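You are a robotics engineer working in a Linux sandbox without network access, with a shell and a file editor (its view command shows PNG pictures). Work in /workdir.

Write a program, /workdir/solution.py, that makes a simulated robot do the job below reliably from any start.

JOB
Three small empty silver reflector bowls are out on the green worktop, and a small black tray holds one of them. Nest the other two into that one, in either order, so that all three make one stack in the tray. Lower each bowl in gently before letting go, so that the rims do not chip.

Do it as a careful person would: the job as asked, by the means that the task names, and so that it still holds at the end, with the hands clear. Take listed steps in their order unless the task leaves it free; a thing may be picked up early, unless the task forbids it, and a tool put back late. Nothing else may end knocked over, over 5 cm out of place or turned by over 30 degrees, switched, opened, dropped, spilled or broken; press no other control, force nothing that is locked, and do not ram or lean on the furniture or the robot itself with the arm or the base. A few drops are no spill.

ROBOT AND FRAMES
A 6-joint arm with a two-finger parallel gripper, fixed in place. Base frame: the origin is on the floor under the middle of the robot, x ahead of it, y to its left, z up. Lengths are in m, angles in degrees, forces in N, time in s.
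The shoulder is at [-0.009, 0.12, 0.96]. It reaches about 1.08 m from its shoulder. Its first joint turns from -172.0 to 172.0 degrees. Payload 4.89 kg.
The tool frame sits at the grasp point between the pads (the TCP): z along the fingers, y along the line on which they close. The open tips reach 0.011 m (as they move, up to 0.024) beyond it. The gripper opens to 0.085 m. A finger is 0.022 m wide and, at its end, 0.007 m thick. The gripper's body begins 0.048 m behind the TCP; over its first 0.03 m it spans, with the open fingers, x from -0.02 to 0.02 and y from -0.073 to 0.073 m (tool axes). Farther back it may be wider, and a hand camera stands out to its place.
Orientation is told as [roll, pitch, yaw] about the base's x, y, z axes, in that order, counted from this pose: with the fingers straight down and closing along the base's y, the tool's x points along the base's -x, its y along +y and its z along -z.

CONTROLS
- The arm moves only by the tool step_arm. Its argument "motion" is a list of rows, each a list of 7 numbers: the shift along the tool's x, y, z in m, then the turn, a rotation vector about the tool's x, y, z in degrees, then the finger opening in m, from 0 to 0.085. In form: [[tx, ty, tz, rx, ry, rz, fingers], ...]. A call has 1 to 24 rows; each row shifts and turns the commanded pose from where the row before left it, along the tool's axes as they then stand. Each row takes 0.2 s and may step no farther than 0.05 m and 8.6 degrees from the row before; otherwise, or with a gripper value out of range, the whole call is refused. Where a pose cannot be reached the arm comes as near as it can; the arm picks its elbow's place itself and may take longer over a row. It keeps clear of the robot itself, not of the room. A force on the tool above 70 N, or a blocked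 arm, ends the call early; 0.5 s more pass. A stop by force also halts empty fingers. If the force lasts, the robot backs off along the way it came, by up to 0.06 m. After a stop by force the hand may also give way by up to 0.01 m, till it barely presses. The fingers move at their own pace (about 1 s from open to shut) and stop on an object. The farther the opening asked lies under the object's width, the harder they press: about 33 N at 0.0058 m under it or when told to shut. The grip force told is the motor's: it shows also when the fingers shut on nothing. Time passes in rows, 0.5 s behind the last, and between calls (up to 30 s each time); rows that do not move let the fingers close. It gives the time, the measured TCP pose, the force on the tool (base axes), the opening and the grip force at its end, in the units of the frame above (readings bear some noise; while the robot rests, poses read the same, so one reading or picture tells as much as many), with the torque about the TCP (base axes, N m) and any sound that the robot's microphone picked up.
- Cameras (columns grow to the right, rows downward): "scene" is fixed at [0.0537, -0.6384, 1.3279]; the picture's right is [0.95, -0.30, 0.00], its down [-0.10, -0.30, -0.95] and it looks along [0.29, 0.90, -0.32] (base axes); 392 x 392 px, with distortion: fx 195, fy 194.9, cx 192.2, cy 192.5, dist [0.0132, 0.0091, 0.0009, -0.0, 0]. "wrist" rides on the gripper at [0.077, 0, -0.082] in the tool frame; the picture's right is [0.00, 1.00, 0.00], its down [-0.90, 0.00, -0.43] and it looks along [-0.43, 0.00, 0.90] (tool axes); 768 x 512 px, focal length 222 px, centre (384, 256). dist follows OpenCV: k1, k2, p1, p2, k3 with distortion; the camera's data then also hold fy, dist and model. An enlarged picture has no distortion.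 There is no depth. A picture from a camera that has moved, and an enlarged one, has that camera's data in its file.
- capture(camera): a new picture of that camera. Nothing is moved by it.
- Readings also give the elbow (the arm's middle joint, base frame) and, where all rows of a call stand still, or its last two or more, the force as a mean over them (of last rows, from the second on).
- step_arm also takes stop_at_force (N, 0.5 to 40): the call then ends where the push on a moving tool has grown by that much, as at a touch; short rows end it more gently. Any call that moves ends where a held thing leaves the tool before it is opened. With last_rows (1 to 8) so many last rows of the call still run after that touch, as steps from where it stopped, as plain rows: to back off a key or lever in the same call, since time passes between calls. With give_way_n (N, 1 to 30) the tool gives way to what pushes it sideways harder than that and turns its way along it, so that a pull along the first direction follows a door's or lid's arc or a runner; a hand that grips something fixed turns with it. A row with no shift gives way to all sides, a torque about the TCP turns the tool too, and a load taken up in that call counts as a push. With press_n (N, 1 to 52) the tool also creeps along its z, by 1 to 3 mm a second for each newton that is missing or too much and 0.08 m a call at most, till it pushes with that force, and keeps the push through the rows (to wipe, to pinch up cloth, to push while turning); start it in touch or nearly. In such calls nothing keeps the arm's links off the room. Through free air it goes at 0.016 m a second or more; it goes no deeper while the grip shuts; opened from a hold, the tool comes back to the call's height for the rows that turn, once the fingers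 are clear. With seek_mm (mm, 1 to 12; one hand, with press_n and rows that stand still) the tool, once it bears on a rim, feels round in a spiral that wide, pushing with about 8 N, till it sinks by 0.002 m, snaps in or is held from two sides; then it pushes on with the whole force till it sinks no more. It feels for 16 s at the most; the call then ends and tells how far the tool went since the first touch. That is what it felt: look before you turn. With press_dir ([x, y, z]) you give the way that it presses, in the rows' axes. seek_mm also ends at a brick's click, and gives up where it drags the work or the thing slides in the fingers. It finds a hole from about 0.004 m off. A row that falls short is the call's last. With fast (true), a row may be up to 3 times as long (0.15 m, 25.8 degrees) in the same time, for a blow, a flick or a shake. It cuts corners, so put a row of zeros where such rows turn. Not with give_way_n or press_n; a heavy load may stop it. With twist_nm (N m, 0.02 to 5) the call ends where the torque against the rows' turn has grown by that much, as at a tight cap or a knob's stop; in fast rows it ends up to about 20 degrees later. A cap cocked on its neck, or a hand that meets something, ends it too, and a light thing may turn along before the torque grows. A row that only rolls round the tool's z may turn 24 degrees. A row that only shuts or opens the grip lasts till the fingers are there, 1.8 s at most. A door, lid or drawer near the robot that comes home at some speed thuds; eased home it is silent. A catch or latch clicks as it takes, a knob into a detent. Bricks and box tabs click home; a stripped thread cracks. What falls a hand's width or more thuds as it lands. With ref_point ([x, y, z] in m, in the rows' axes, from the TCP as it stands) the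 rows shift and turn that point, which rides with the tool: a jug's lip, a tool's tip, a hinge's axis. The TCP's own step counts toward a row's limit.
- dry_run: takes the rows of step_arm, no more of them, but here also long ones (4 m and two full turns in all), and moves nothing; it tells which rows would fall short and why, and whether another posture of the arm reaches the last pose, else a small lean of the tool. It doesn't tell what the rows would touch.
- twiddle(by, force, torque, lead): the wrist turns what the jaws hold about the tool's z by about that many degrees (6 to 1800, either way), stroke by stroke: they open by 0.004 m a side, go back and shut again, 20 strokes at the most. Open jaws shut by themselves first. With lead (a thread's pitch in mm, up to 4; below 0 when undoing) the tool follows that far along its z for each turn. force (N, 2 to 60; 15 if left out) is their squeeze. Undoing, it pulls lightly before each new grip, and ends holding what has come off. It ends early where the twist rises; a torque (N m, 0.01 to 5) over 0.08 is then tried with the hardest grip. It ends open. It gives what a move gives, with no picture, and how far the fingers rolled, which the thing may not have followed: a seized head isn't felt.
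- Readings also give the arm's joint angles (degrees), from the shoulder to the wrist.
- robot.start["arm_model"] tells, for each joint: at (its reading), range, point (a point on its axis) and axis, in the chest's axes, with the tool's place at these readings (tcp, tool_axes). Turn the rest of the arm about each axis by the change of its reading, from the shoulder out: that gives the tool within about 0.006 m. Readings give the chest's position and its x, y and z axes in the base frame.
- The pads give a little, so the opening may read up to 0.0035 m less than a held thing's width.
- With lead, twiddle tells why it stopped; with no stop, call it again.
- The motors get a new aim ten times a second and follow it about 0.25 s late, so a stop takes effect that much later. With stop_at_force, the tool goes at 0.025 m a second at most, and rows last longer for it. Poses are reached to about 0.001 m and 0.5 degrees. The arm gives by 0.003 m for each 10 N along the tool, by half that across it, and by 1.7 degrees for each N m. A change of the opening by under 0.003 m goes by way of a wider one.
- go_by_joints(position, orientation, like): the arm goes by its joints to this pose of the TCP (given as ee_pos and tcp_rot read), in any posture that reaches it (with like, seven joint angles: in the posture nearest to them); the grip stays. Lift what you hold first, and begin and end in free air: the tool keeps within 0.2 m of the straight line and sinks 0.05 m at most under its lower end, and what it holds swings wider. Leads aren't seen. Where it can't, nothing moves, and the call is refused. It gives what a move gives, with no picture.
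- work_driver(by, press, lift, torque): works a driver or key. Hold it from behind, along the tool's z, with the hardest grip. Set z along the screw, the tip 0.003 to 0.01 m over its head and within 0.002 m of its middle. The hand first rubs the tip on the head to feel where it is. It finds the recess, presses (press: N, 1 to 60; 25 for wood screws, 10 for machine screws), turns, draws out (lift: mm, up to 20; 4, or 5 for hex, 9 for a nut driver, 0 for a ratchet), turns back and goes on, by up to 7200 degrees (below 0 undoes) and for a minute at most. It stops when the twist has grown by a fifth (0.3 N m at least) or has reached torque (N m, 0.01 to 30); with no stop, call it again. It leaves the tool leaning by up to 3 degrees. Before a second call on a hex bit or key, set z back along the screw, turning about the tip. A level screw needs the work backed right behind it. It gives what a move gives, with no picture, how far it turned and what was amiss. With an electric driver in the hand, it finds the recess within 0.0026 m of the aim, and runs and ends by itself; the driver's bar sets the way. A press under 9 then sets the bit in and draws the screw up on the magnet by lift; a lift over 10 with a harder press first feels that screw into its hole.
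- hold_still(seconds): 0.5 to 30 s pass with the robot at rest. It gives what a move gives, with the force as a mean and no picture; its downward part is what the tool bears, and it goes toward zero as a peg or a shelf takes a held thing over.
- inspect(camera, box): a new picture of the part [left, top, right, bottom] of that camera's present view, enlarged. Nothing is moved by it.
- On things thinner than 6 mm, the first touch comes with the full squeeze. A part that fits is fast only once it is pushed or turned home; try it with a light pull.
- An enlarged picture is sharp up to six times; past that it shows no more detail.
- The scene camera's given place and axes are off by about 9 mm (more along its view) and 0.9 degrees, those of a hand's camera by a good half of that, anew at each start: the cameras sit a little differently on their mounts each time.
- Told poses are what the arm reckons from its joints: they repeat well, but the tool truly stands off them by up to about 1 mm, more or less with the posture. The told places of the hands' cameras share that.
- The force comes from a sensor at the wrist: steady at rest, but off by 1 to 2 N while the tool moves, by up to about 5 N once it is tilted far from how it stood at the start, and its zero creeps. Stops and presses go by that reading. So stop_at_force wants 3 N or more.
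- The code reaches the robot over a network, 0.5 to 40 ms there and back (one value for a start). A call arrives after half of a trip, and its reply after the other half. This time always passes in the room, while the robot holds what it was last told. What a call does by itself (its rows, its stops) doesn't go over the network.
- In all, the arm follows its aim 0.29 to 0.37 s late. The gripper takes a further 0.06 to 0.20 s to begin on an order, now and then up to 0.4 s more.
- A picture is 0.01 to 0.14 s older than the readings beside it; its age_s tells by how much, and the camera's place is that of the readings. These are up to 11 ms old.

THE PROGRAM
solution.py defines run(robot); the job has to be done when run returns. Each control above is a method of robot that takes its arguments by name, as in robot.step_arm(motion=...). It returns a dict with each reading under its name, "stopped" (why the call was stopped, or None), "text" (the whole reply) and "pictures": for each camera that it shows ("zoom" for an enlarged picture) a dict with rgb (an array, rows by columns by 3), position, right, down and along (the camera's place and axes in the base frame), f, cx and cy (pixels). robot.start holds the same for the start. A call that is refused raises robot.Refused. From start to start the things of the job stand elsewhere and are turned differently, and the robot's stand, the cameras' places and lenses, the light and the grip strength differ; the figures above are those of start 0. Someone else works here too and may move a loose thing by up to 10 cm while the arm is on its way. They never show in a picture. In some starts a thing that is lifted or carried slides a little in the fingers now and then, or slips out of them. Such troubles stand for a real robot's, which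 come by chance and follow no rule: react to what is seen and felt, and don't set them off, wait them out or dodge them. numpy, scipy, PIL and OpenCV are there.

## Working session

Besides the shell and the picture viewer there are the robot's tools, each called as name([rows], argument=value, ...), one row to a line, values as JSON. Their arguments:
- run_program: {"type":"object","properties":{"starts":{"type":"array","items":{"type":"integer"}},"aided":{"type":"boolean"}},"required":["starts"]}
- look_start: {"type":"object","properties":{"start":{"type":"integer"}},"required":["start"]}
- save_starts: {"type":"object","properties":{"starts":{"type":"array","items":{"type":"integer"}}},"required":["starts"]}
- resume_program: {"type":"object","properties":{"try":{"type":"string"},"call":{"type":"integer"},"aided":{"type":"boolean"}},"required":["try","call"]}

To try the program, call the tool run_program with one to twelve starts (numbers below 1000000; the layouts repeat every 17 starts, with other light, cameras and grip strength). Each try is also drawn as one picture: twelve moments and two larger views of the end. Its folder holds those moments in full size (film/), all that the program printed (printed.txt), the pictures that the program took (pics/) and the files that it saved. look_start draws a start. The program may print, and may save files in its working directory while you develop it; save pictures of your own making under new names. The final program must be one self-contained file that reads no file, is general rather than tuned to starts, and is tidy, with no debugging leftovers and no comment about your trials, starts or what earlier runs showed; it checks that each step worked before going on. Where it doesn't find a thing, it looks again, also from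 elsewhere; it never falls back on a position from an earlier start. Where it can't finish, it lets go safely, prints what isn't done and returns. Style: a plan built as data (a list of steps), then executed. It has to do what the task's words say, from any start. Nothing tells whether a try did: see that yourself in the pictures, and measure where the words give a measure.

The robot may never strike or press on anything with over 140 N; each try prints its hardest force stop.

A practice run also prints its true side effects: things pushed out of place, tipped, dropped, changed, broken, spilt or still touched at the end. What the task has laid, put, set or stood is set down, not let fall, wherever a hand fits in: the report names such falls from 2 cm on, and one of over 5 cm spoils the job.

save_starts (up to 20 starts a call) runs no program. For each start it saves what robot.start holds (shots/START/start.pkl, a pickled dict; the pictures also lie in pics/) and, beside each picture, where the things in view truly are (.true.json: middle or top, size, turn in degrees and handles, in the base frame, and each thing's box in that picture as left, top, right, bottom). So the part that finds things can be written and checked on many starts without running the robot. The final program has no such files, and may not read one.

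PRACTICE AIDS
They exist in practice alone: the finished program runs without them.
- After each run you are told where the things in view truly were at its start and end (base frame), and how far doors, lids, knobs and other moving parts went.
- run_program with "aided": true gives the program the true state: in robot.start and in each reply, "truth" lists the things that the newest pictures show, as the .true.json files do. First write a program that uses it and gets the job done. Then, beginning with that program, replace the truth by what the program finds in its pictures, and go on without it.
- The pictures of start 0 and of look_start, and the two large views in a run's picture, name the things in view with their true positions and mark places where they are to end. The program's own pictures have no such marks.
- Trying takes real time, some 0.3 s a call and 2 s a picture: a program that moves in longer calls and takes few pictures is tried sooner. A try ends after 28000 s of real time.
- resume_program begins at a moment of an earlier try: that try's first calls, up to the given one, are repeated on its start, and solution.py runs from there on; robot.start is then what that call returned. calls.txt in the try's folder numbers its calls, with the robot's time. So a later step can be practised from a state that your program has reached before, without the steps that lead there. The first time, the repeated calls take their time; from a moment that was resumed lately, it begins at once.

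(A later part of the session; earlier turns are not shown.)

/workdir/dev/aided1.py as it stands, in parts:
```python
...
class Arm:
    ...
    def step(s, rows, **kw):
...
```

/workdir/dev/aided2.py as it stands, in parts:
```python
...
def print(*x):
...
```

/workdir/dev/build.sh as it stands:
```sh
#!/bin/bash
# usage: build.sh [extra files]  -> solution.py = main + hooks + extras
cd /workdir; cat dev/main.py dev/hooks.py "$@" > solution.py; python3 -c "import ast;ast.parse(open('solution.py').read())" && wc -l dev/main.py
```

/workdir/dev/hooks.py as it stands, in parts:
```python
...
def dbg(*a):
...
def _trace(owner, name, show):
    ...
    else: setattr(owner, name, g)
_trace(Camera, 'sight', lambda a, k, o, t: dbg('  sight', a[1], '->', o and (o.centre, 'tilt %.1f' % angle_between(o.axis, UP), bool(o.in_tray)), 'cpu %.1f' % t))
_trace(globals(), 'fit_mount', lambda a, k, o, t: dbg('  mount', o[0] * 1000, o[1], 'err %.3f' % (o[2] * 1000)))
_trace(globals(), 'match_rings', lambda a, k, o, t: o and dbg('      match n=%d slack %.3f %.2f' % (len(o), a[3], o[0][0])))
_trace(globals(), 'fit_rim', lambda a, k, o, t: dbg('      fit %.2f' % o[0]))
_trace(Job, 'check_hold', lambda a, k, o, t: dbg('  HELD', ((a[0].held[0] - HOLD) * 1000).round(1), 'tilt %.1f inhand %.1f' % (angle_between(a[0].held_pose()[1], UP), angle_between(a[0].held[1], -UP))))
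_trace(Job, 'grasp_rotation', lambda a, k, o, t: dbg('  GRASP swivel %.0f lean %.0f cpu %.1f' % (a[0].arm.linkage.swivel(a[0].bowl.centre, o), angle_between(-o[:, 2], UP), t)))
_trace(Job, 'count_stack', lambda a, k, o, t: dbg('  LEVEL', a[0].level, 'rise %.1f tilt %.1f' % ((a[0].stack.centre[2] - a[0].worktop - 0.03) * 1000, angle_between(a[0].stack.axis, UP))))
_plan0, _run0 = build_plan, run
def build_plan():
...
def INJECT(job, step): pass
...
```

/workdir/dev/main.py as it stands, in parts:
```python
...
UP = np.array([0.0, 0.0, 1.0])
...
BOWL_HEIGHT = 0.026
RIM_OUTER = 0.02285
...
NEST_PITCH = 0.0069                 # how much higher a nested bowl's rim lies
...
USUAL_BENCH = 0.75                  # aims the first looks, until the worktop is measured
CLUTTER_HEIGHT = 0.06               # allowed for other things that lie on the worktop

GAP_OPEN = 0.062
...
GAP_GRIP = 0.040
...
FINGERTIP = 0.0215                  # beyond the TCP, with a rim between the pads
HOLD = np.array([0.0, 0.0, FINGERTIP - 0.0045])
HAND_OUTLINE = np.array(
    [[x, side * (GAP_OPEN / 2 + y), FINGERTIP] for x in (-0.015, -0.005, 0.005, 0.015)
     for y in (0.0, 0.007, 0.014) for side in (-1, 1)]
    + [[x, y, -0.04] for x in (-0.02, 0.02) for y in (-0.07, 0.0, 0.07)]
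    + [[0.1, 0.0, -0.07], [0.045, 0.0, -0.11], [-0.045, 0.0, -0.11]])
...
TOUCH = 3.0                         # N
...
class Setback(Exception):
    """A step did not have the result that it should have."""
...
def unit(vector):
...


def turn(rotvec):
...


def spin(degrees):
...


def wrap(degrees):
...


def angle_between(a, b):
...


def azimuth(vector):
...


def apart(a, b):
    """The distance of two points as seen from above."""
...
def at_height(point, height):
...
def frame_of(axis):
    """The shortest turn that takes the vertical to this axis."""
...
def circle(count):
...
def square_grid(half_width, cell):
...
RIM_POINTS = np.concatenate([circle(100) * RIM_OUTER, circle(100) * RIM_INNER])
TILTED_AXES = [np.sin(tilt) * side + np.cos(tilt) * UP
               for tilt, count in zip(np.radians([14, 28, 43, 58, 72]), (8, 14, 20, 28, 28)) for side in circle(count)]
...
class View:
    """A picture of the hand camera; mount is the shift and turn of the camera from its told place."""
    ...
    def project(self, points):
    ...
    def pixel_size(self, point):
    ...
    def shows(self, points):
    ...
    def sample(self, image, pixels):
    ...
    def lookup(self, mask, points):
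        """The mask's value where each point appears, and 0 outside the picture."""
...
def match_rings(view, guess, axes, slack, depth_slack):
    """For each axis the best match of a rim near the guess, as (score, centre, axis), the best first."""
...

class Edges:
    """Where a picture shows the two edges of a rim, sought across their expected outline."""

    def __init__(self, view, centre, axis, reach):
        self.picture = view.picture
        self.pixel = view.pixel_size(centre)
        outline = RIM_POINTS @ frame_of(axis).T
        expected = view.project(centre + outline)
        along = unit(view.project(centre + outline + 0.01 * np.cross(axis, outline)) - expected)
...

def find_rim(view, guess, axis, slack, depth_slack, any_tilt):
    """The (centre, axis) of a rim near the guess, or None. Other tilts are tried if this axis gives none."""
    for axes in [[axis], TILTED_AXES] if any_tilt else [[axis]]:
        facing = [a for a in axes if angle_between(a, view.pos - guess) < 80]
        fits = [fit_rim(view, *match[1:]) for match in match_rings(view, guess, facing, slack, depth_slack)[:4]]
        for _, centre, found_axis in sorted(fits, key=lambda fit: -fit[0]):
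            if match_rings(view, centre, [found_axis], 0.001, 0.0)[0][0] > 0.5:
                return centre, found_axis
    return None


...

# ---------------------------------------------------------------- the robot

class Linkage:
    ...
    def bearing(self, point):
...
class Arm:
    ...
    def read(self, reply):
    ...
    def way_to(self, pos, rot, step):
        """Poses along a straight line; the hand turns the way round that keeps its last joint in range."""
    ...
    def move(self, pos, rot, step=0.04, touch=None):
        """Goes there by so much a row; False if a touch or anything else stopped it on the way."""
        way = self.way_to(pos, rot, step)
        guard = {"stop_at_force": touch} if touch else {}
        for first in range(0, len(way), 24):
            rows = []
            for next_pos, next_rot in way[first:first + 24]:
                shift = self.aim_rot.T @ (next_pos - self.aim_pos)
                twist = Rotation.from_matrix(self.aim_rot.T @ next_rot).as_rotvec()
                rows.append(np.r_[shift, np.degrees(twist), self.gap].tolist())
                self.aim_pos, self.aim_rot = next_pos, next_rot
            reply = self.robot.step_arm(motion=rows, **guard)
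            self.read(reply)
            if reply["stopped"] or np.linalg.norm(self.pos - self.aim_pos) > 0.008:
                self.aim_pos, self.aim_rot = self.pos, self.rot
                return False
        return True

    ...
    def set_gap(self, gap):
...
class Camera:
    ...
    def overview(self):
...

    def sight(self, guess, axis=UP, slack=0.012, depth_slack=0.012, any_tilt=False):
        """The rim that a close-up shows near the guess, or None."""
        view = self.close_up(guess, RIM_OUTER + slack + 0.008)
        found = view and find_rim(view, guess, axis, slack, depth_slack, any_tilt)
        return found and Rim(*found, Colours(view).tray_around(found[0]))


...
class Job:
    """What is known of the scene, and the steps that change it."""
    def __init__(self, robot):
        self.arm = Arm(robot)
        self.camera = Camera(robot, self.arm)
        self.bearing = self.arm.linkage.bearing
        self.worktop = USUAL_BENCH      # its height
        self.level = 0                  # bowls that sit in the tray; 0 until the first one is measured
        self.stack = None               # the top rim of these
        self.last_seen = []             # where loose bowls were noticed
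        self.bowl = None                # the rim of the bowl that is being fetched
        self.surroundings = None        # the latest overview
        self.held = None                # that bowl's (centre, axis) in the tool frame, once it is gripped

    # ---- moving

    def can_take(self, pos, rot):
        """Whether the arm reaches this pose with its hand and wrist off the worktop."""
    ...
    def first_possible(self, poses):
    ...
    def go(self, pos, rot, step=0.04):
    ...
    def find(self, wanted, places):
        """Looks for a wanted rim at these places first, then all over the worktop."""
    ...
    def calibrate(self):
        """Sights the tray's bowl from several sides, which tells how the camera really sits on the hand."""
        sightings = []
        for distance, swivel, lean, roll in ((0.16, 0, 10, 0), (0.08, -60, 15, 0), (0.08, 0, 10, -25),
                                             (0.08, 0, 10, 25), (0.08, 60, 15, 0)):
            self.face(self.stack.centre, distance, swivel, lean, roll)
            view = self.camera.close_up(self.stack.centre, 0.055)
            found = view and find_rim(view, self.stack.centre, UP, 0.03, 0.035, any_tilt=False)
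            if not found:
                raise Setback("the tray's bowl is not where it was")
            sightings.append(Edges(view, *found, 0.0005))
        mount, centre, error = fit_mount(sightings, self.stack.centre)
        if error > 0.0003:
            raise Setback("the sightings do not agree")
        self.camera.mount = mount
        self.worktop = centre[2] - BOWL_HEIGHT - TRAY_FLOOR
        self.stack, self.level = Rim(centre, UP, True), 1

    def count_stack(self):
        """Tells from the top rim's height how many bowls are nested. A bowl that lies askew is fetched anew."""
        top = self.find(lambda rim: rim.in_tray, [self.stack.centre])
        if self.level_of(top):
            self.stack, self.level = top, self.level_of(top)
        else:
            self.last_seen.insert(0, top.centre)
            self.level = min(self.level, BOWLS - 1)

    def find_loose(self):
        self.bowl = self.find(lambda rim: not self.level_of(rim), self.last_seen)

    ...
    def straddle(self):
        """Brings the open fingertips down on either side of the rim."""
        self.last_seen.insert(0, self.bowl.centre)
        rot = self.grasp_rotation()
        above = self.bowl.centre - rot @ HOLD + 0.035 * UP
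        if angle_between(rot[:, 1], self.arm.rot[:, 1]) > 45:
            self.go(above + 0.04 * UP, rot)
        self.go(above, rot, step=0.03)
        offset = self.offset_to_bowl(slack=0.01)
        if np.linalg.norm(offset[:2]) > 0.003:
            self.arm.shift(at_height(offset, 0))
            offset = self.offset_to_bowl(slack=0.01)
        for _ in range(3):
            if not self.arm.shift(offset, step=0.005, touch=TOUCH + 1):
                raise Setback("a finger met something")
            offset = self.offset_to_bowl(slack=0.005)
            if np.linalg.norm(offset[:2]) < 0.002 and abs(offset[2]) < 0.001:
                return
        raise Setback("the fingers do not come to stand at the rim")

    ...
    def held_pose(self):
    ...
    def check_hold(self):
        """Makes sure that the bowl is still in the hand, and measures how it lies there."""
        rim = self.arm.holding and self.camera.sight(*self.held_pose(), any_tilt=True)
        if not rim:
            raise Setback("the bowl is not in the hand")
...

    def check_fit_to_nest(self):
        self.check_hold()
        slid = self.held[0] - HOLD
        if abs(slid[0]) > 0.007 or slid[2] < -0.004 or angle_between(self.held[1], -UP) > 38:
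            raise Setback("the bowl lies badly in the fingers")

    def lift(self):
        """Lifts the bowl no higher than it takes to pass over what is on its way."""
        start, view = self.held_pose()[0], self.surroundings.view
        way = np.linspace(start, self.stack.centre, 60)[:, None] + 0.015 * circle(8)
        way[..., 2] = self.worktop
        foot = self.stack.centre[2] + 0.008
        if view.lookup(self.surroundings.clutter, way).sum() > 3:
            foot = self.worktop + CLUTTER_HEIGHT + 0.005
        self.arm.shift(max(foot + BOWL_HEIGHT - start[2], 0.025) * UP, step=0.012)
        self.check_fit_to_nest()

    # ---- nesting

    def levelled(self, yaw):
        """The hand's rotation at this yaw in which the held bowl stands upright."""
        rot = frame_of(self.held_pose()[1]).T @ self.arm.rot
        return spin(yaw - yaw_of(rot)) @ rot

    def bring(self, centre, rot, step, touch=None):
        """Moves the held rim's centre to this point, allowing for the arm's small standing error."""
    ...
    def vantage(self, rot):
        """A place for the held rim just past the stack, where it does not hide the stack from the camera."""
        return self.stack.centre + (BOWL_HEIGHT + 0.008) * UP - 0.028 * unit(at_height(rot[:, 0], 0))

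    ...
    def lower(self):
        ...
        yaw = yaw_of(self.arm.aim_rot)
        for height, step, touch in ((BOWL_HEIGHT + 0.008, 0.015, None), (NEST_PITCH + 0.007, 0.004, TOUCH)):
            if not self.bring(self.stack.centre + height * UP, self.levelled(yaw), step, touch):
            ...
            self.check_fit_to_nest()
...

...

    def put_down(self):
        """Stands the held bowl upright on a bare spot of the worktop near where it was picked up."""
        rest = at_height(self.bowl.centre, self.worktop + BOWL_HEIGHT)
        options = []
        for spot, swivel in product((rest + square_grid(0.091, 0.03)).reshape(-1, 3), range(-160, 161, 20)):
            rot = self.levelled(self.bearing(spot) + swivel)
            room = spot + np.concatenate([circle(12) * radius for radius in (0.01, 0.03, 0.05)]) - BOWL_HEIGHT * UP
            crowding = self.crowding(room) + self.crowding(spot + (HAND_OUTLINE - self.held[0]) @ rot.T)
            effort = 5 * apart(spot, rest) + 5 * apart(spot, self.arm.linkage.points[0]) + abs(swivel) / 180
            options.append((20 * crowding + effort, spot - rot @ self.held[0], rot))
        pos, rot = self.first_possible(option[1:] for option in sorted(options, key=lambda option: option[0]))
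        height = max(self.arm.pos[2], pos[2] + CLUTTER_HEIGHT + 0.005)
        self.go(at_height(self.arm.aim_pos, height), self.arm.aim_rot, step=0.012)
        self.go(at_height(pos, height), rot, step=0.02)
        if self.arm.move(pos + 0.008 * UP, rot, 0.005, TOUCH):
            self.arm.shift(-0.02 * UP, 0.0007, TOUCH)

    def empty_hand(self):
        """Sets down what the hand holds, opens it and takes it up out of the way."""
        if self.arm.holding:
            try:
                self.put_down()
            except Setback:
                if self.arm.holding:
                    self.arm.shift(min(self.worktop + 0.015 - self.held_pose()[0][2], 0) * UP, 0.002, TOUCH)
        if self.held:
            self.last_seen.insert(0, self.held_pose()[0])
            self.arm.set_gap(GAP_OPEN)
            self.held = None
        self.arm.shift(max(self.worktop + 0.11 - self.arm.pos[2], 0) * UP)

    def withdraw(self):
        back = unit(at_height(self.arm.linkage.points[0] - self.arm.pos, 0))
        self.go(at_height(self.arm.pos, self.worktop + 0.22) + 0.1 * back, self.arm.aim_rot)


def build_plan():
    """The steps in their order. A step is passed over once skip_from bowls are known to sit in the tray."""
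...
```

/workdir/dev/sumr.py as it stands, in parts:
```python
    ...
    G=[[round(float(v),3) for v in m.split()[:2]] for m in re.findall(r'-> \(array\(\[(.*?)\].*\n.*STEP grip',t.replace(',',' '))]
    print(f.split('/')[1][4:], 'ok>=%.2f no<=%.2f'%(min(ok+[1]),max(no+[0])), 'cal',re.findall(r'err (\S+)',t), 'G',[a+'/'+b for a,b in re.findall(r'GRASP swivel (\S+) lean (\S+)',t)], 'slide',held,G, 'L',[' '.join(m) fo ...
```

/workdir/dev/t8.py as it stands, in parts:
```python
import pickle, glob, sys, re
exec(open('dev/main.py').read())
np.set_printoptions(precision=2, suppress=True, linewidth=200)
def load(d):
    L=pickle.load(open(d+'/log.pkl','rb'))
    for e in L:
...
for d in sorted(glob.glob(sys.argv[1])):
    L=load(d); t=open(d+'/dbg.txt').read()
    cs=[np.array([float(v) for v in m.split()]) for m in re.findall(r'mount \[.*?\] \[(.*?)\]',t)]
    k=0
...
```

```bash
cd /workdir && cat > dev/t9.py <<'EOF'
import pickle, glob, sys, re
exec(open('dev/main.py').read())
np.set_printoptions(precision=2, suppress=True, linewidth=200)
def load(d):
    L=pickle.load(open(d+'/log.pkl','rb'))
    for e in L:
        if 'pic' in e: e['pic']['rgb']=cv2.imdecode(e['pic']['rgb'],1)
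    return L
def fit2(S):
    def poses(mount):
        out=[]
        for v,c,a in S:
            w=View(v.picture,mount); T=w.axes@v.axes.T
            out.append([w.pos+T@(c-v.pos),T@a])
        return np.array(out).swapaxes(0,1)
    def res(m):
        C,A=poses(m)
        return np.r_[((C-C.mean(0))/0.0003).ravel(),(A[:,:2]/0.003).ravel(),m/0.01]
    m=least_squares(res,np.zeros(6),x_scale=0.001).x
    C,A=poses(m)
    return m,C.mean(0),np.linalg.norm(C-C.mean(0),axis=1)*1000,np.array([angle_between(a,UP) for a in A])
for d in sorted(glob.glob(sys.argv[1])):
    L=load(d); t=open(d+'/dbg.txt').read()
    cs=[np.array([float(v) for v in m.split()]) for m in re.findall(r'mount \[.*?\] \[(.*?)\]',t)]
    k=0
    for i,e in enumerate(L):
        if e.get('step','').startswith('calib'):
            P=[x['pic'] for x in L[i+1:i+6]]; S=[]
            for p in P:
                v=View(p,np.zeros(6)); f=find_rim(v,cs[k],UP,.03,.035,False); S.append((v,*f))
            m,c,off,tl=fit2(S); k+=1
            print(d[-8:],'c',(c*1000).round(1),m*1000,'tilts',tl,'off',off)
EOF
python3 dev/t9.py 'runs/00[78]*'; cat runs/008_start113/pics/017_zoom.json; grep -n "^1[5-7]" runs/008_start113/calls.txt | cut -c1-200
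```

```text
start100 c [651.  579.7 790.3] [-1.83  2.61  9.3   6.22  4.64 -1.98] tilts [0.07 0.05 0.06 0.1  0.03] off [0.84 0.28 0.24 0.35 0.16]
start101 c [650.  580.9 790.7] [-2.78 -0.82  9.72  3.62  0.54 -3.75] tilts [0.05 0.18 0.09 0.06 0.17] off [0.16 0.21 0.14 0.31 0.19]
start102 c [684.6 544.1 790.7] [-0.76  3.75  6.28  3.23 -1.96 -0.12] tilts [0.02 0.05 0.1  0.17 0.16] off [0.4  0.26 0.33 0.25 0.16]
start103 c [685.6 544.1 790.3] [ 1.59 -0.77  2.97  1.93  1.02  2.78] tilts [0.03 0.06 0.01 0.01 0.05] off [0.18 0.14 0.09 0.05 0.13]
start104 c [685.7 544.1 790.7] [ 3.28  0.26 14.47 -3.22 -3.73  4.54] tilts [0.05 0.09 0.14 0.16 0.05] off [0.6  0.21 0.28 0.3  0.19]
start105 c [685.9 615.1 790.4] [  2.2   -3.01  -0.98 -17.3   -6.53  -2.32] tilts [0.05 0.04 0.17 0.19 0.1 ] off [1.04 0.37 0.27 0.2  0.33]
start106 c [686.2 615.8 791.3] [ 0.37  1.93  0.26  9.34  2.99 -6.36] tilts [0.05 0.01 0.13 0.11 0.05] off [0.1  0.13 0.05 0.11 0.11]
start107 c [649.  581.1 789.7] [-0.69  1.86  4.45 -5.08  1.36 -8.24] tilts [0.06 0.02 0.14 0.21 0.1 ] off [0.41 0.17 0.11 0.15 0.18]
start108 c [615.1 615.5 790.5] [ 5.06 -4.18  4.89 -4.01  0.46 -2.96] tilts [0.04 0.04 0.16 0.16 0.13] off [0.49 0.18 0.27 0.23 0.31]
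start109 c [614.6 544.2 789.6] [ 3.13  0.82 -6.05 -0.63 -7.48 -1.64] tilts [0.01 0.15 0.19 0.27 0.28] off [0.58 0.26 0.52 0.35 0.22]
start110 c [650.8 580.1 790.5] [  4.52   2.41  -1.68   5.98   0.24 -10.63] tilts [0.03 0.06 0.04 0.1  0.1 ] off [0.22 0.18 0.08 0.08 0.13]
start111 c [650.5 650.7 791. ] [-3.51  5.85  0.03  1.2   1.75 11.66] tilts [0.06 0.13 0.09 0.05 0.12] off [0.37 0.24 0.21 0.32 0.25]
start112 c [580.4 579.6 790.4] [-4.02 -1.62  2.91  1.05  5.78  1.22] tilts [0.03 0.17 0.07 0.06 0.13] off [0.22 0.04 0.05 0.15 0.05]
start113 c [650.7 579.4 792.1] [ 8.8  -1.82  5.7   1.14  2.73  2.89] tilts [0.09 0.13 0.24 0.23 0.08] off [0.66 0.57 0.34 0.48 0.48]
start113 c [650.8 579.5 790.7] [ 9.07 -2.5   6.75  0.92  1.34  3.7 ] tilts [0.07 0.1  0.12 0.17 0.1 ] off [0.75 0.39 0.54 0.29 0.14]
start114 c [650.9 579.3 790.4] [-0.18  1.69  7.98 -1.39 -1.22  4.27] tilts [0.08 0.07 0.12 0.07 0.1 ] off [0.21 0.14 0.14 0.09 0.15]
start115 c [721.4 579.8 790.2] [-1.98 -1.53  8.75  4.89 -3.26 -0.28] tilts [0.29 0.11 0.13 0.15 0.27] off [1.33 0.45 0.12 0.44 0.44]
{"position": [0.5364, 0.5511, 0.9288], "right": [-0.5733, 0.7068, -0.4145], "down": [0.4681, 0.6976, 0.5424], "along": [0.6726, 0.117, -0.7307], "f": 972.5, "cx": 355.6, "cy": 288.8, "age_s": 0.116}15:15 13.5 s inspect
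16:16 16.0 s step_arm
17:17 16.0 s inspect
```

```bash
cd /workdir && python3 - <<'EOF'
s=open('dev/main.py').read()
def sub(a,b,new):
    global s
    i=s.index(a); j=s.index(b,i); s=s[:i]+new+s[j:]
def rep(a,b):
    global s
    assert s.count(a)==1,(a,s.count(a)); s=s.replace(a,b)

sub("class Edges:","# ---------------------------------------------------------------- the robot",'''def trace_edges(view, centre, axis, reach):
    """Seeks a rim's two edges across their expected outline; gives their pixels, normals and weights."""
    outline = RIM_POINTS @ frame_of(axis).T
    expected = view.project(centre + outline)
    along = unit(view.project(centre + outline + 0.01 * np.cross(axis, outline)) - expected)
    across = along[:, ::-1] * [1, -1]
    span = max(reach / view.pixel_size(centre), 1.5)
    steps = np.arange(-np.ceil(2 * span) - 2, np.ceil(2 * span) + 2.5) / 2
    image = cv2.GaussianBlur(np.float32(view.rgb), (0, 0), 0.8)
    profile = sum(view.sample(image, (expected + side * along)[:, None] + steps[:, None] * across[:, None])
                  for side in (-1.5, 0, 1.5)) / 3
    slope = np.linalg.norm(profile[:, 2:] - profile[:, :-2], axis=2)
    peak = (slope[:, 1:-1] >= slope[:, 2:]) & (slope[:, 1:-1] > slope[:, :-2])
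    merit = peak * np.sqrt(slope[:, 1:-1]) * np.exp(-0.5 * (steps[2:-2] / span) ** 2)
    best = merit.argmax(1) + 1
    before, top, after = (slope[np.arange(len(best)), best + k] for k in (-1, 0, 1))
    shift = steps[best + 1] + 0.25 * (before - after) / np.minimum(before - 2 * top + after, -1e-6)
    weight = np.clip((top - 4) / 12, 0, 1) * (merit.max(1) > 0) * view.shows(centre + outline)
    return expected + np.clip(shift, -span, span)[:, None] * across, across, weight


def fit_rim(view, centre, axis):
    """Draws a rim onto the picture's edges; gives (score, centre, axis)."""
    for reach in (0.0012, 0.0007, 0.0005):
        found, across, weight = trace_edges(view, centre, axis, reach)
        frame, pixel = frame_of(axis), view.pixel_size(centre)

        def pose(change):
            return centre + change[:3], frame @ unit(np.r_[change[3:] / RIM_OUTER, 1])

        def misses_mm(change):
            new_centre, new_axis = pose(change)
            off = view.project(new_centre + RIM_POINTS @ frame_of(new_axis).T) - found
            return 1000 * np.r_[weight * (off * across).sum(1) * pixel, 0.02 * change]

        fit = least_squares(misses_mm, np.zeros(5), loss="cauchy", f_scale=250 * reach, x_scale=0.001, max_nfev=20)
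        centre, axis = pose(fit.x)
    return match_rings(view, centre, [axis], 0.001, 0.0)[0][0], centre, axis


def find_rim(view, guess, axis, slack, depth_slack, any_tilt=False):
    """The (centre, axis) of a rim near the guess, or None. Other tilts are tried if this axis fits poorly."""
    fits = [(0.0, guess, axis)]
    for axes in [[axis], TILTED_AXES] if any_tilt else [[axis]]:
        facing = [one for one in axes if angle_between(one, view.pos - guess) < 80]
        fits += [fit_rim(view, *match[1:]) for match in match_rings(view, guess, facing, slack, depth_slack)[:5]]
        score, centre, best_axis = max(fits, key=lambda fit: fit[0])
        if score > 0.72:
            break
    return (centre, best_axis) if score > 0.52 else None


def fit_mount(sightings):
    """The camera mount under which the (view, centre, axis) of one level rim agree; its centre; their scatter."""

    def poses(mount):
        corrected = [View(view.picture, mount) for view, _, _ in sightings]
        centres = [new.pos + new.axes @ old.axes.T @ (centre - old.pos) for new, (old, centre, _) in zip(corrected, sightings)]
        axes = [new.axes @ old.axes.T @ axis for new, (old, _, axis) in zip(corrected, sightings)]
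        return np.array(centres), np.array(axes)

    def misses(mount):
        centres, axes = poses(mount)
        return np.r_[(centres - centres.mean(0)).ravel() / 0.0003, axes[:, :2].ravel() / 0.003, mount / 0.01]

    mount = least_squares(misses, np.zeros(6), x_scale=0.001).x
    centres = poses(mount)[0]
    return mount, centres.mean(0), np.linalg.norm(centres.std(0))


''')
rep('''        way = self.way_to(pos, rot, step)
''','''        way = self.way_to(pos, rot, step) + [(pos, rot)]        # a last row at rest, to settle
''')
rep('''any_tilt=False)
            if not found:''',''')
            if not found:''')
rep("0.03, 0.035, )","0.03, 0.035)")
rep("sightings.append(Edges(view, *found, 0.0005))","sightings.append((view, *found))")
rep('''        mount, centre, error = fit_mount(sightings, self.stack.centre)
        if error > 0.0003:''','''        mount, centre, scatter = fit_mount(sightings)
        if scatter > 0.0012:''')
rep('''        top = self.find(lambda rim: rim.in_tray, [self.stack.centre])
''','''        place = self.stack.centre
        top = self.find(lambda rim: rim.in_tray or apart(rim.centre, place) < 0.03, [place])
''')
rep("self.last_seen.insert(0, top.centre)","self.last_seen.append(top.centre)")
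rep('''        self.bowl = self.find(lambda''','''        self.last_seen.sort(key=lambda place: apart(place, self.stack.centre))
        self.bowl = self.find(lambda''')
rep('''        self.last_seen.insert(0, self.bowl.centre)
''','')
rep('''        rim = self.arm.holding and self.camera.sight(*self.held_pose(), any_tilt=True)
''','''        pose = self.held_pose()
        rim = self.arm.holding and (self.camera.sight(*pose) or self.camera.sight(*pose, any_tilt=True))
''')
sub("    def check_fit_to_nest","    # ---- nesting",'''    def check_fit_to_nest(self):
        """Makes sure that the bowl is held so that it can sit down before the fingertips meet the rim below."""
        self.check_hold()
        centre, axis = self.held
        too_deep = FINGERTIP - centre[2] > NEST_PITCH * -axis[2] + 0.0015
        if too_deep or abs(centre[0]) > 0.007 or angle_between(axis, -UP) > 38:
            raise Setback("the bowl lies badly in the fingers")

    def rise_for(self, goal):
        """Lifts the held bowl as far as it takes to pass over what lies on its way to the goal."""
        start = self.held_pose()[0]
        way = np.linspace(start, goal, 60)[:, None] + 0.015 * circle(8)
        way[..., 2] = self.worktop
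        cluttered = self.surroundings.view.lookup(self.surroundings.clutter, way).sum() > 3
        foot = (self.worktop + CLUTTER_HEIGHT if cluttered else self.stack.centre[2]) + CLEARANCE
        if not self.arm.shift(max(foot + BOWL_HEIGHT - start[2], 0.0) * UP, step=0.012):
            raise Setback("the bowl did not come up")

    def lift(self):
        self.rise_for(self.stack.centre)
        self.check_fit_to_nest()

''')
rep("(BOWL_HEIGHT + 0.008) * UP - 0.028","(BOWL_HEIGHT + CLEARANCE) * UP - 0.028")
rep("((BOWL_HEIGHT + 0.008, 0.015, None)","((BOWL_HEIGHT + CLEARANCE, 0.015, None)")
rep("CLUTTER_HEIGHT = 0.06               # allowed for other things that lie on the worktop\n","CLUTTER_HEIGHT = 0.055              # allowed for other things that lie on the worktop\nCLEARANCE = 0.008                   # under a carried bowl's foot\n")
rep('''        self.held = None
        self.last_seen.pop(0)
''','''        self.bowl = self.held = None
''')
sub("    def put_down","    def withdraw",'''    def put_down(self):
        """Stands the held bowl upright on a bare spot of the worktop nearby."""
        self.rise_for(self.arm.pos)
        self.surroundings = self.camera.overview()
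        below = at_height(self.held_pose()[0], self.worktop + BOWL_HEIGHT)
        room = np.concatenate([circle(12) * radius for radius in (0.01, 0.03, 0.055)]) - BOWL_HEIGHT * UP
        options = []
        for spot, swivel in product((below + square_grid(0.151, 0.03)).reshape(-1, 3), range(-160, 161, 20)):
            rot = self.levelled(self.bearing(spot) + swivel)
            pos = spot - rot @ self.held[0]
            crowding = self.crowding(spot + room) + self.crowding(pos + HAND_OUTLINE @ rot.T)
            effort = 5 * apart(spot, below) + 5 * apart(spot, self.arm.linkage.points[0]) + abs(swivel) / 180
            options.append((20 * crowding + effort, pos, rot))
        pos, rot = self.first_possible(option[1:] for option in sorted(options, key=lambda option: option[0]))
        self.rise_for(pos)
        self.go(pos + (self.held_pose()[0][2] - below[2]) * UP, rot, step=0.02)
        self.check_hold()
        if self.bring(at_height(self.held_pose()[0], below[2] + 0.006), rot, 0.005, TOUCH):
            self.arm.shift(-0.012 * UP, 0.0006, TOUCH)

    def empty_hand(self):
        """Sets down what the hand holds, opens it and takes it up out of the way."""
        try:
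            if self.arm.holding:
                self.put_down()
        except Setback:
            if self.arm.holding:
                self.arm.shift((self.worktop + 0.015 - self.held_pose()[0][2]) * UP, 0.002, TOUCH)
        if self.held:
            self.last_seen.append(self.held_pose()[0])
            self.arm.set_gap(GAP_OPEN)
        elif self.bowl:
            self.last_seen.append(self.bowl.centre)
        self.bowl = self.held = None
        self.arm.shift(max(self.worktop + 0.11 - self.arm.pos[2], 0.0) * UP)

''')
open('dev/main.py','w').write(s)
h=open('dev/hooks.py').read()
h=h.replace("""_trace(globals(), 'match_rings', lambda a, k, o, t: o and dbg('      match n=%d slack %.3f %.2f' % (len(o), a[3], o[0][0])))
_trace(globals(), 'fit_rim', lambda a, k, o, t: dbg('      fit %.2f' % o[0]))
""","""_sc = []
_trace(globals(), 'fit_rim', lambda a, k, o, t: _sc.append(round(float(o[0]), 2)))
def _fr(a, k, o, t):
    dbg('      rim', 'OK' if o else 'NO', max(_sc + [0]), _sc if len(_sc) > 1 else ''); _sc.clear()
_trace(globals(), 'find_rim', _fr)
""").replace("'tilt %.1f' % angle_between(o.axis, UP), bool","'tilt %.1f az %.0f' % (angle_between(o.axis, UP), azimuth(o.axis)), bool")
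h=h.replace("_plan0, _run0","""_trace(Job, 'lower', lambda a, k, o, t: dbg('  SEAT', ((a[0].held_pose()[0] - a[0].stack.centre - NEST_PITCH * UP) * 1000).round(1)))
_trace(Job, 'put_down', lambda a, k, o, t: dbg('  PUTDOWN', a[0].held_pose()[0], 'cpu %.1f' % t))
_plan0, _run0""")
open('dev/hooks.py','w').write(h)
t=open('dev/sumr.py').read()
t=t.replace("r'slack 0.001 (\\S+)\\n.*-> \\(array'","r'rim OK (\\S+)'").replace("r'slack 0.001 (\\S+)\\n.*-> None'","r'rim NO (\\S+)'").replace("held,G,","held,'seat',[' '.join(m.split()) for m in re.findall(r'SEAT \\[(.*)\\]',t)],").replace("re.findall(r'SETBACK (.*)',t)","re.findall(r'(?:SETBACK|INJECT) (.*)',t)")
open('dev/sumr.py','w').write(t)
EOF
cat > dev/t10.py <<'EOF'
# any-tilt search on rejected candidates
import pickle, glob, sys, re, time
exec(open('dev/main.py').read())
np.set_printoptions(precision=3, suppress=True, linewidth=200)
_f=fit_rim; sc=[]
def fit_rim(*a):
    o=_f(*a); sc.append(o); return o
for d in sorted(glob.glob('runs/00[78]*')):
    L=pickle.load(open(d+'/log.pkl','rb')); t=open(d+'/dbg.txt').read()
    for n,g in re.findall(r'#(\d+) inspect[^#]*?sight \[(.*?)\] -> None',t):
        mount=np.zeros(6)
        for e in L:
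            if 'mount' in e: mount=e['mount']
            if e.get('n')==int(n): break
        p=dict(e['pic'],rgb=cv2.imdecode(e['pic']['rgb'],1)); g=np.array([float(x) for x in g.split()]); sc.clear(); t0=time.process_time()
        find_rim(View(p,mount),g,UP,.018,.03,True)
        b=max(sc,key=lambda f:f[0]); print(d[-8:],n,g,'%.2f'%b[0],b[1],'%.0f'%angle_between(b[2],UP),'cpu %.1f'%(time.process_time()-t0))
EOF
python3 dev/t10.py
```

```text
start100 52 [0.84  0.619 0.786] 0.44 [0.828 0.605 0.805] 56 cpu 3.1
start101 5 [0.897 0.523 0.776] 0.24 [0.899 0.539 0.765] 57 cpu 3.1
start101 7 [0.96  0.472 0.776] 0.21 [0.927 0.456 0.811] 73 cpu 3.0
start101 8 [0.852 0.643 0.776] 0.47 [0.842 0.638 0.785] 75 cpu 3.1
start101 9 [0.96  0.581 0.776] 0.20 [0.959 0.58  0.779] 10 cpu 2.3
start102 5 [0.883 0.599 0.776] 0.49 [0.871 0.587 0.788] 58 cpu 3.1
start102 51 [0.88  0.585 0.787] 0.48 [0.881 0.587 0.783] 72 cpu 2.9
start103 5 [0.893 0.604 0.776] 0.47 [0.88  0.59  0.785] 58 cpu 3.1
start103 51 [0.882 0.592 0.786] 0.48 [0.875 0.586 0.788] 58 cpu 2.8
start104 5 [0.879 0.606 0.776] 0.50 [0.868 0.593 0.791] 43 cpu 2.3
start104 51 [0.875 0.59  0.787] 0.50 [0.873 0.595 0.782] 42 cpu 3.0
start104 56 [0.753 0.735 0.787] 0.41 [0.722 0.71  0.815] 60 cpu 2.8
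start104 57 [0.879 0.576 0.787] 0.44 [0.859 0.58  0.802] 42 cpu 2.3
start105 4 [ 1.127 -0.143  0.776] 0.11 [ 1.138 -0.173  0.764] 19 cpu 2.3
start106 5 [0.882 0.668 0.776] 0.47 [0.891 0.688 0.772] 70 cpu 2.4
start106 51 [0.869 0.652 0.787] 0.34 [0.887 0.684 0.767] 72 cpu 2.2
start107 6 [0.84  0.635 0.776] 0.43 [0.839 0.628 0.784] 37 cpu 2.4
start108 8 [0.776 0.743 0.776] 0.38 [0.782 0.75  0.773] 71 cpu 2.9
start108 53 [ 1.119 -0.113  0.786] 0.12 [ 1.146 -0.127  0.775] 60 cpu 2.1
start108 57 [0.795 0.643 0.786] 0.41 [0.779 0.638 0.786] 15 cpu 3.1
start108 58 [0.759 0.739 0.786] 0.42 [0.769 0.747 0.78 ] 59 cpu 2.9
start109 5 [0.798 0.581 0.776] 0.41 [0.818 0.607 0.743] 13 cpu 2.9
start110 6 [0.854 0.634 0.776] 0.46 [0.845 0.617 0.789] 74 cpu 2.3
start111 5 [0.844 0.702 0.776] 0.46 [0.849 0.71  0.768] 61 cpu 2.3
start112 5 [0.77  0.634 0.776] 0.48 [0.782 0.648 0.756] 75 cpu 3.0
start112 51 [0.771 0.626 0.786] 0.45 [0.762 0.613 0.798] 47 cpu 3.0
start112 52 [0.633 0.776 0.786] 0.45 [0.638 0.781 0.784] 29 cpu 2.4
start112 57 [0.658 0.778 0.786] 0.47 [0.643 0.77  0.798] 46 cpu 2.8
start112 58 [0.742 0.715 0.786] 0.38 [0.673 0.695 0.837] 60 cpu 2.3
start113 6 [0.838 0.619 0.776] 0.32 [0.842 0.634 0.754] 72 cpu 2.9
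start115 5 [0.968 0.527 0.776] 0.25 [0.966 0.535 0.779] 72 cpu 2.3
start115 6 [1.037 0.473 0.776] 0.20 [1.014 0.455 0.8  ] 54 cpu 2.5
start115 7 [0.917 0.659 0.776] 0.40 [0.925 0.665 0.772] 70 cpu 2.4
start115 53 [0.953 0.504 0.786] 0.25 [0.94  0.502 0.799] 49 cpu 3.0
start115 54 [1.013 0.459 0.786] 0.19 [1.014 0.46  0.793] 42 cpu 2.3
start115 55 [0.917 0.651 0.786] 0.42 [0.94  0.671 0.748] 60 cpu 2.3
```

```bash
cd /workdir && python3 - <<'EOF'
s=open('dev/main.py').read()
a='''    return match_rings(view, centre, [axis], 0.001, 0.0)[0][0], centre, axis
'''
b='''    on_outline = np.abs(misses_mm(np.zeros(5))[:len(weight)]) < 1000 * weight * max(0.0003, 0.6 * pixel)
    return (np.mean(weight * on_outline) + match_rings(view, centre, [axis], 0.001, 0.0)[0][0]) / 2, centre, axis
'''
assert a in s
s=s.replace(a,b)
# frame must follow the final axis for the zero-change residual
s=s.replace('''        centre, axis = pose(fit.x)
    on_outline = np.abs(misses_mm(np.zeros(5))[:len(weight)])''','''        centre, axis = pose(fit.x)
    on_outline = np.abs(fit.fun[:len(weight)])''')
open('dev/main.py','w').write(s)
EOF
python3 dev/t10.py | awk '{for(i=1;i<=NF;i++) if($i ~ /^0\.[0-9][0-9]$/ && $(i-1) ~ /\]$/) printf "%s ", $i}'; echo
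cat > dev/t11.py <<'EOF'
import pickle, glob, sys, re, time
exec(open('dev/main.py').read())
S=[]
for d in sorted(glob.glob('runs/00[78]*')):
    L=pickle.load(open(d+'/log.pkl','rb')); t=open(d+'/dbg.txt').read(); out=[]
    for n,g in re.findall(r'#(\d+) inspect[^#]*?-> \(array\(\[(.*?)\]',t):
        mount=np.zeros(6)
        for e in L:
            if 'mount' in e: mount=e['mount']
            if e.get('n')==int(n): break
        p=dict(e['pic'],rgb=cv2.imdecode(e['pic']['rgb'],1)); g=np.array([float(x) for x in g.split(',')])
        out.append(fit_rim(View(p,mount),g,UP)[0])
    print(d[-8:],np.sort(out)[[0,1,2,len(out)//2]].round(2))
EOF
python3 dev/t11.py
```

```text
0.39 0.20 0.16 0.36 0.17 0.39 0.39 0.38 0.38 0.39 0.38 0.38 0.35 0.07 0.41 0.31 0.34 0.36 0.08 0.31 0.36 0.30 0.35 0.36 0.37 0.35 0.42 0.39 0.32 0.25 0.20 0.16 0.34 0.20 0.15 0.34 
start100 [0.72 0.73 0.75 0.87]
start101 [0.77 0.79 0.79 0.84]
start102 [0.67 0.7  0.72 0.84]
start103 [0.81 0.81 0.82 0.9 ]
start104 [0.82 0.83 0.85 0.91]
start105 [0.7  0.7  0.71 0.84]
start106 [0.75 0.75 0.78 0.88]
start107 [0.6  0.61 0.63 0.8 ]
start108 [0.8  0.81 0.81 0.86]
start109 [0.82 0.83 0.83 0.9 ]
start110 [0.66 0.67 0.68 0.84]
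start111 [0.72 0.72 0.75 0.85]
start112 [0.78 0.82 0.84 0.89]
start113 [0.78 0.79 0.86 0.89]
start114 [0.7  0.71 0.72 0.84]
start115 [0.69 0.7  0.7  0.82]
```

```bash
cd /workdir && python3 - <<'EOF'
s=open('dev/main.py').read()
def rep(a,b):
    global s
    assert s.count(a)==1,(a,s.count(a)); s=s.replace(a,b)
rep("def find_rim(view, guess, axis, slack, depth_slack, any_tilt=False):","def find_rim(view, guess, axis, slack, depth_slack, any_tilt=False, least=0.52):")
rep("if score > 0.52 else None","if score > least else None")
rep("def sight(self, guess, axis=UP, slack=0.012, depth_slack=0.012, any_tilt=False):","def sight(self, guess, axis=UP, slack=0.012, depth_slack=0.012, **search):")
rep("find_rim(view, guess, axis, slack, depth_slack, any_tilt)\n        return found and","find_rim(view, guess, axis, slack, depth_slack, **search)\n        return found and")
rep("self.camera.sight(*pose, any_tilt=True))","self.camera.sight(*pose, any_tilt=True, least=0.4))")
open('dev/main.py','w').write(s)
EOF
cat > dev/inject.py <<'EOF'

# ======================= dev injections =======================
_st = {}
def _drop_hook(job, frac):
    robot = job.arm.robot
    def step_arm(motion, **kw):
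        del robot.step_arm
        k = max(1, int(round(frac * (len(motion) - 1))))
        rows = [list(r) for r in motion[:k + 2]]
        for r in rows[k:]: r[6] = 0.06
        robot.step_arm(motion=rows)
        out = dict(robot.step_arm(motion=[[0, 0, 0, 0, 0, 0, 0.04]])); out['stopped'] = 'slipped'
        return out
    robot.step_arm = step_arm
def INJECT(job, step):
    if not _st:
        rng = np.random.default_rng(int(job.camera.first['rgb'].sum()))
        _st.update(rng=rng, kind=KINDS[rng.integers(len(KINDS))], n=int(rng.integers(2, 4)), done=False)
    rng, kind, arm = _st['rng'], _st['kind'], job.arm
    if _st['done'] or str(_st['n']) not in step.goal: return
    word = step.goal.split()[0]
    def fire(*a): _st['done'] = True; dbg('INJECT', kind, _st['n'], *a)
    a = rng.uniform(0, 360); way = spin(a)[:, 0]
    if kind == 'slip_lift' and word == 'lift':
        fire(); _drop_hook(job, rng.uniform(0.4, 1))
    if kind == 'slip_carry' and word == 'carry':
        f = rng.uniform(0.1, 0.8); fire('%.2f' % f); _drop_hook(job, f)
    if kind == 'slip_near' and word == 'lower':
        d = rng.uniform(0.008, 0.045); fire('%.3f az %.0f' % (d, a))
        job.bring(job.stack.centre + 0.034 * UP + d * way, arm.aim_rot, 0.02)
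        arm.set_gap(0.06); arm.set_gap(GAP_GRIP); raise Setback('slipped')
    if kind == 'tip' and word == 'carry':
        spot = at_height(job.bowl.centre, job.worktop + 0.034)
        spot = spot + unit(at_height(job.stack.centre - spot, 0)) * max(0, apart(job.stack.centre, spot) - 0.11) * rng.uniform(0.2, 1)
        for _ in range(200):
            a = rng.uniform(0, 360); way = spin(a)[:, 0]
            rot = frame_of(unit(way * 0.95 + UP)) @ job.levelled(job.bearing(spot) + rng.uniform(-100, 100))
            pos = spot - rot @ job.held[0]
            if job.can_take(pos, rot) and job.can_take(pos + 0.05 * UP, rot) and (pos + HAND_OUTLINE[24:] @ rot.T)[:, 2].min() > job.worktop + 0.042: break
        fire('az-bearing %.0f' % wrap(a - job.bearing(spot)))
        job.go(pos + 0.05 * UP, rot, 0.02); job.go(pos, rot, 0.02)
        arm.set_gap(0.07); arm.shift(0.06 * UP); arm.set_gap(GAP_GRIP); raise Setback('slipped')
    if kind == 'moved_bowl' and word == 'set':
        d = rng.uniform(0.01, 0.1); fire('%.3f az %.0f' % (d, a)); job.bowl = job.bowl._replace(centre=job.bowl.centre + d * way)
    if kind == 'moved_tray' and word == 'carry':
        d = rng.uniform(0.01, 0.1)
        if apart(job.stack.centre + d * way, arm.linkage.points[0]) > apart(job.stack.centre, arm.linkage.points[0]) + 0.04: way = -way
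        fire('%.3f az %.0f' % (d, azimuth(way))); job.stack = job.stack._replace(centre=job.stack.centre + d * way)
    if kind == 'slide' and word == 'grip':
        x, z, t = rng.uniform(-0.008, 0.008), rng.uniform(-0.002, 0.006), rng.uniform(-20, 20)
        fire('x %.1f z %.1f t %.0f' % (x * 1000, z * 1000, t))
        rot = arm.aim_rot @ turn([0, np.radians(t), 0])
        arm.move(arm.aim_pos + arm.aim_rot @ HOLD - rot @ (HOLD + [x, 0, -z]), rot, 0.004)
        job.bowl = job.bowl._replace(axis=rot @ arm.rot.T @ job.bowl.axis)
Job.withdraw = lambda job: None
EOF
echo "KINDS = ['slip_lift', 'slip_carry', 'slip_carry', 'slip_near', 'slip_near', 'tip']" > dev/kinds.py; dev/build.sh dev/inject.py dev/kinds.py
```

```text
792 dev/main.py
```

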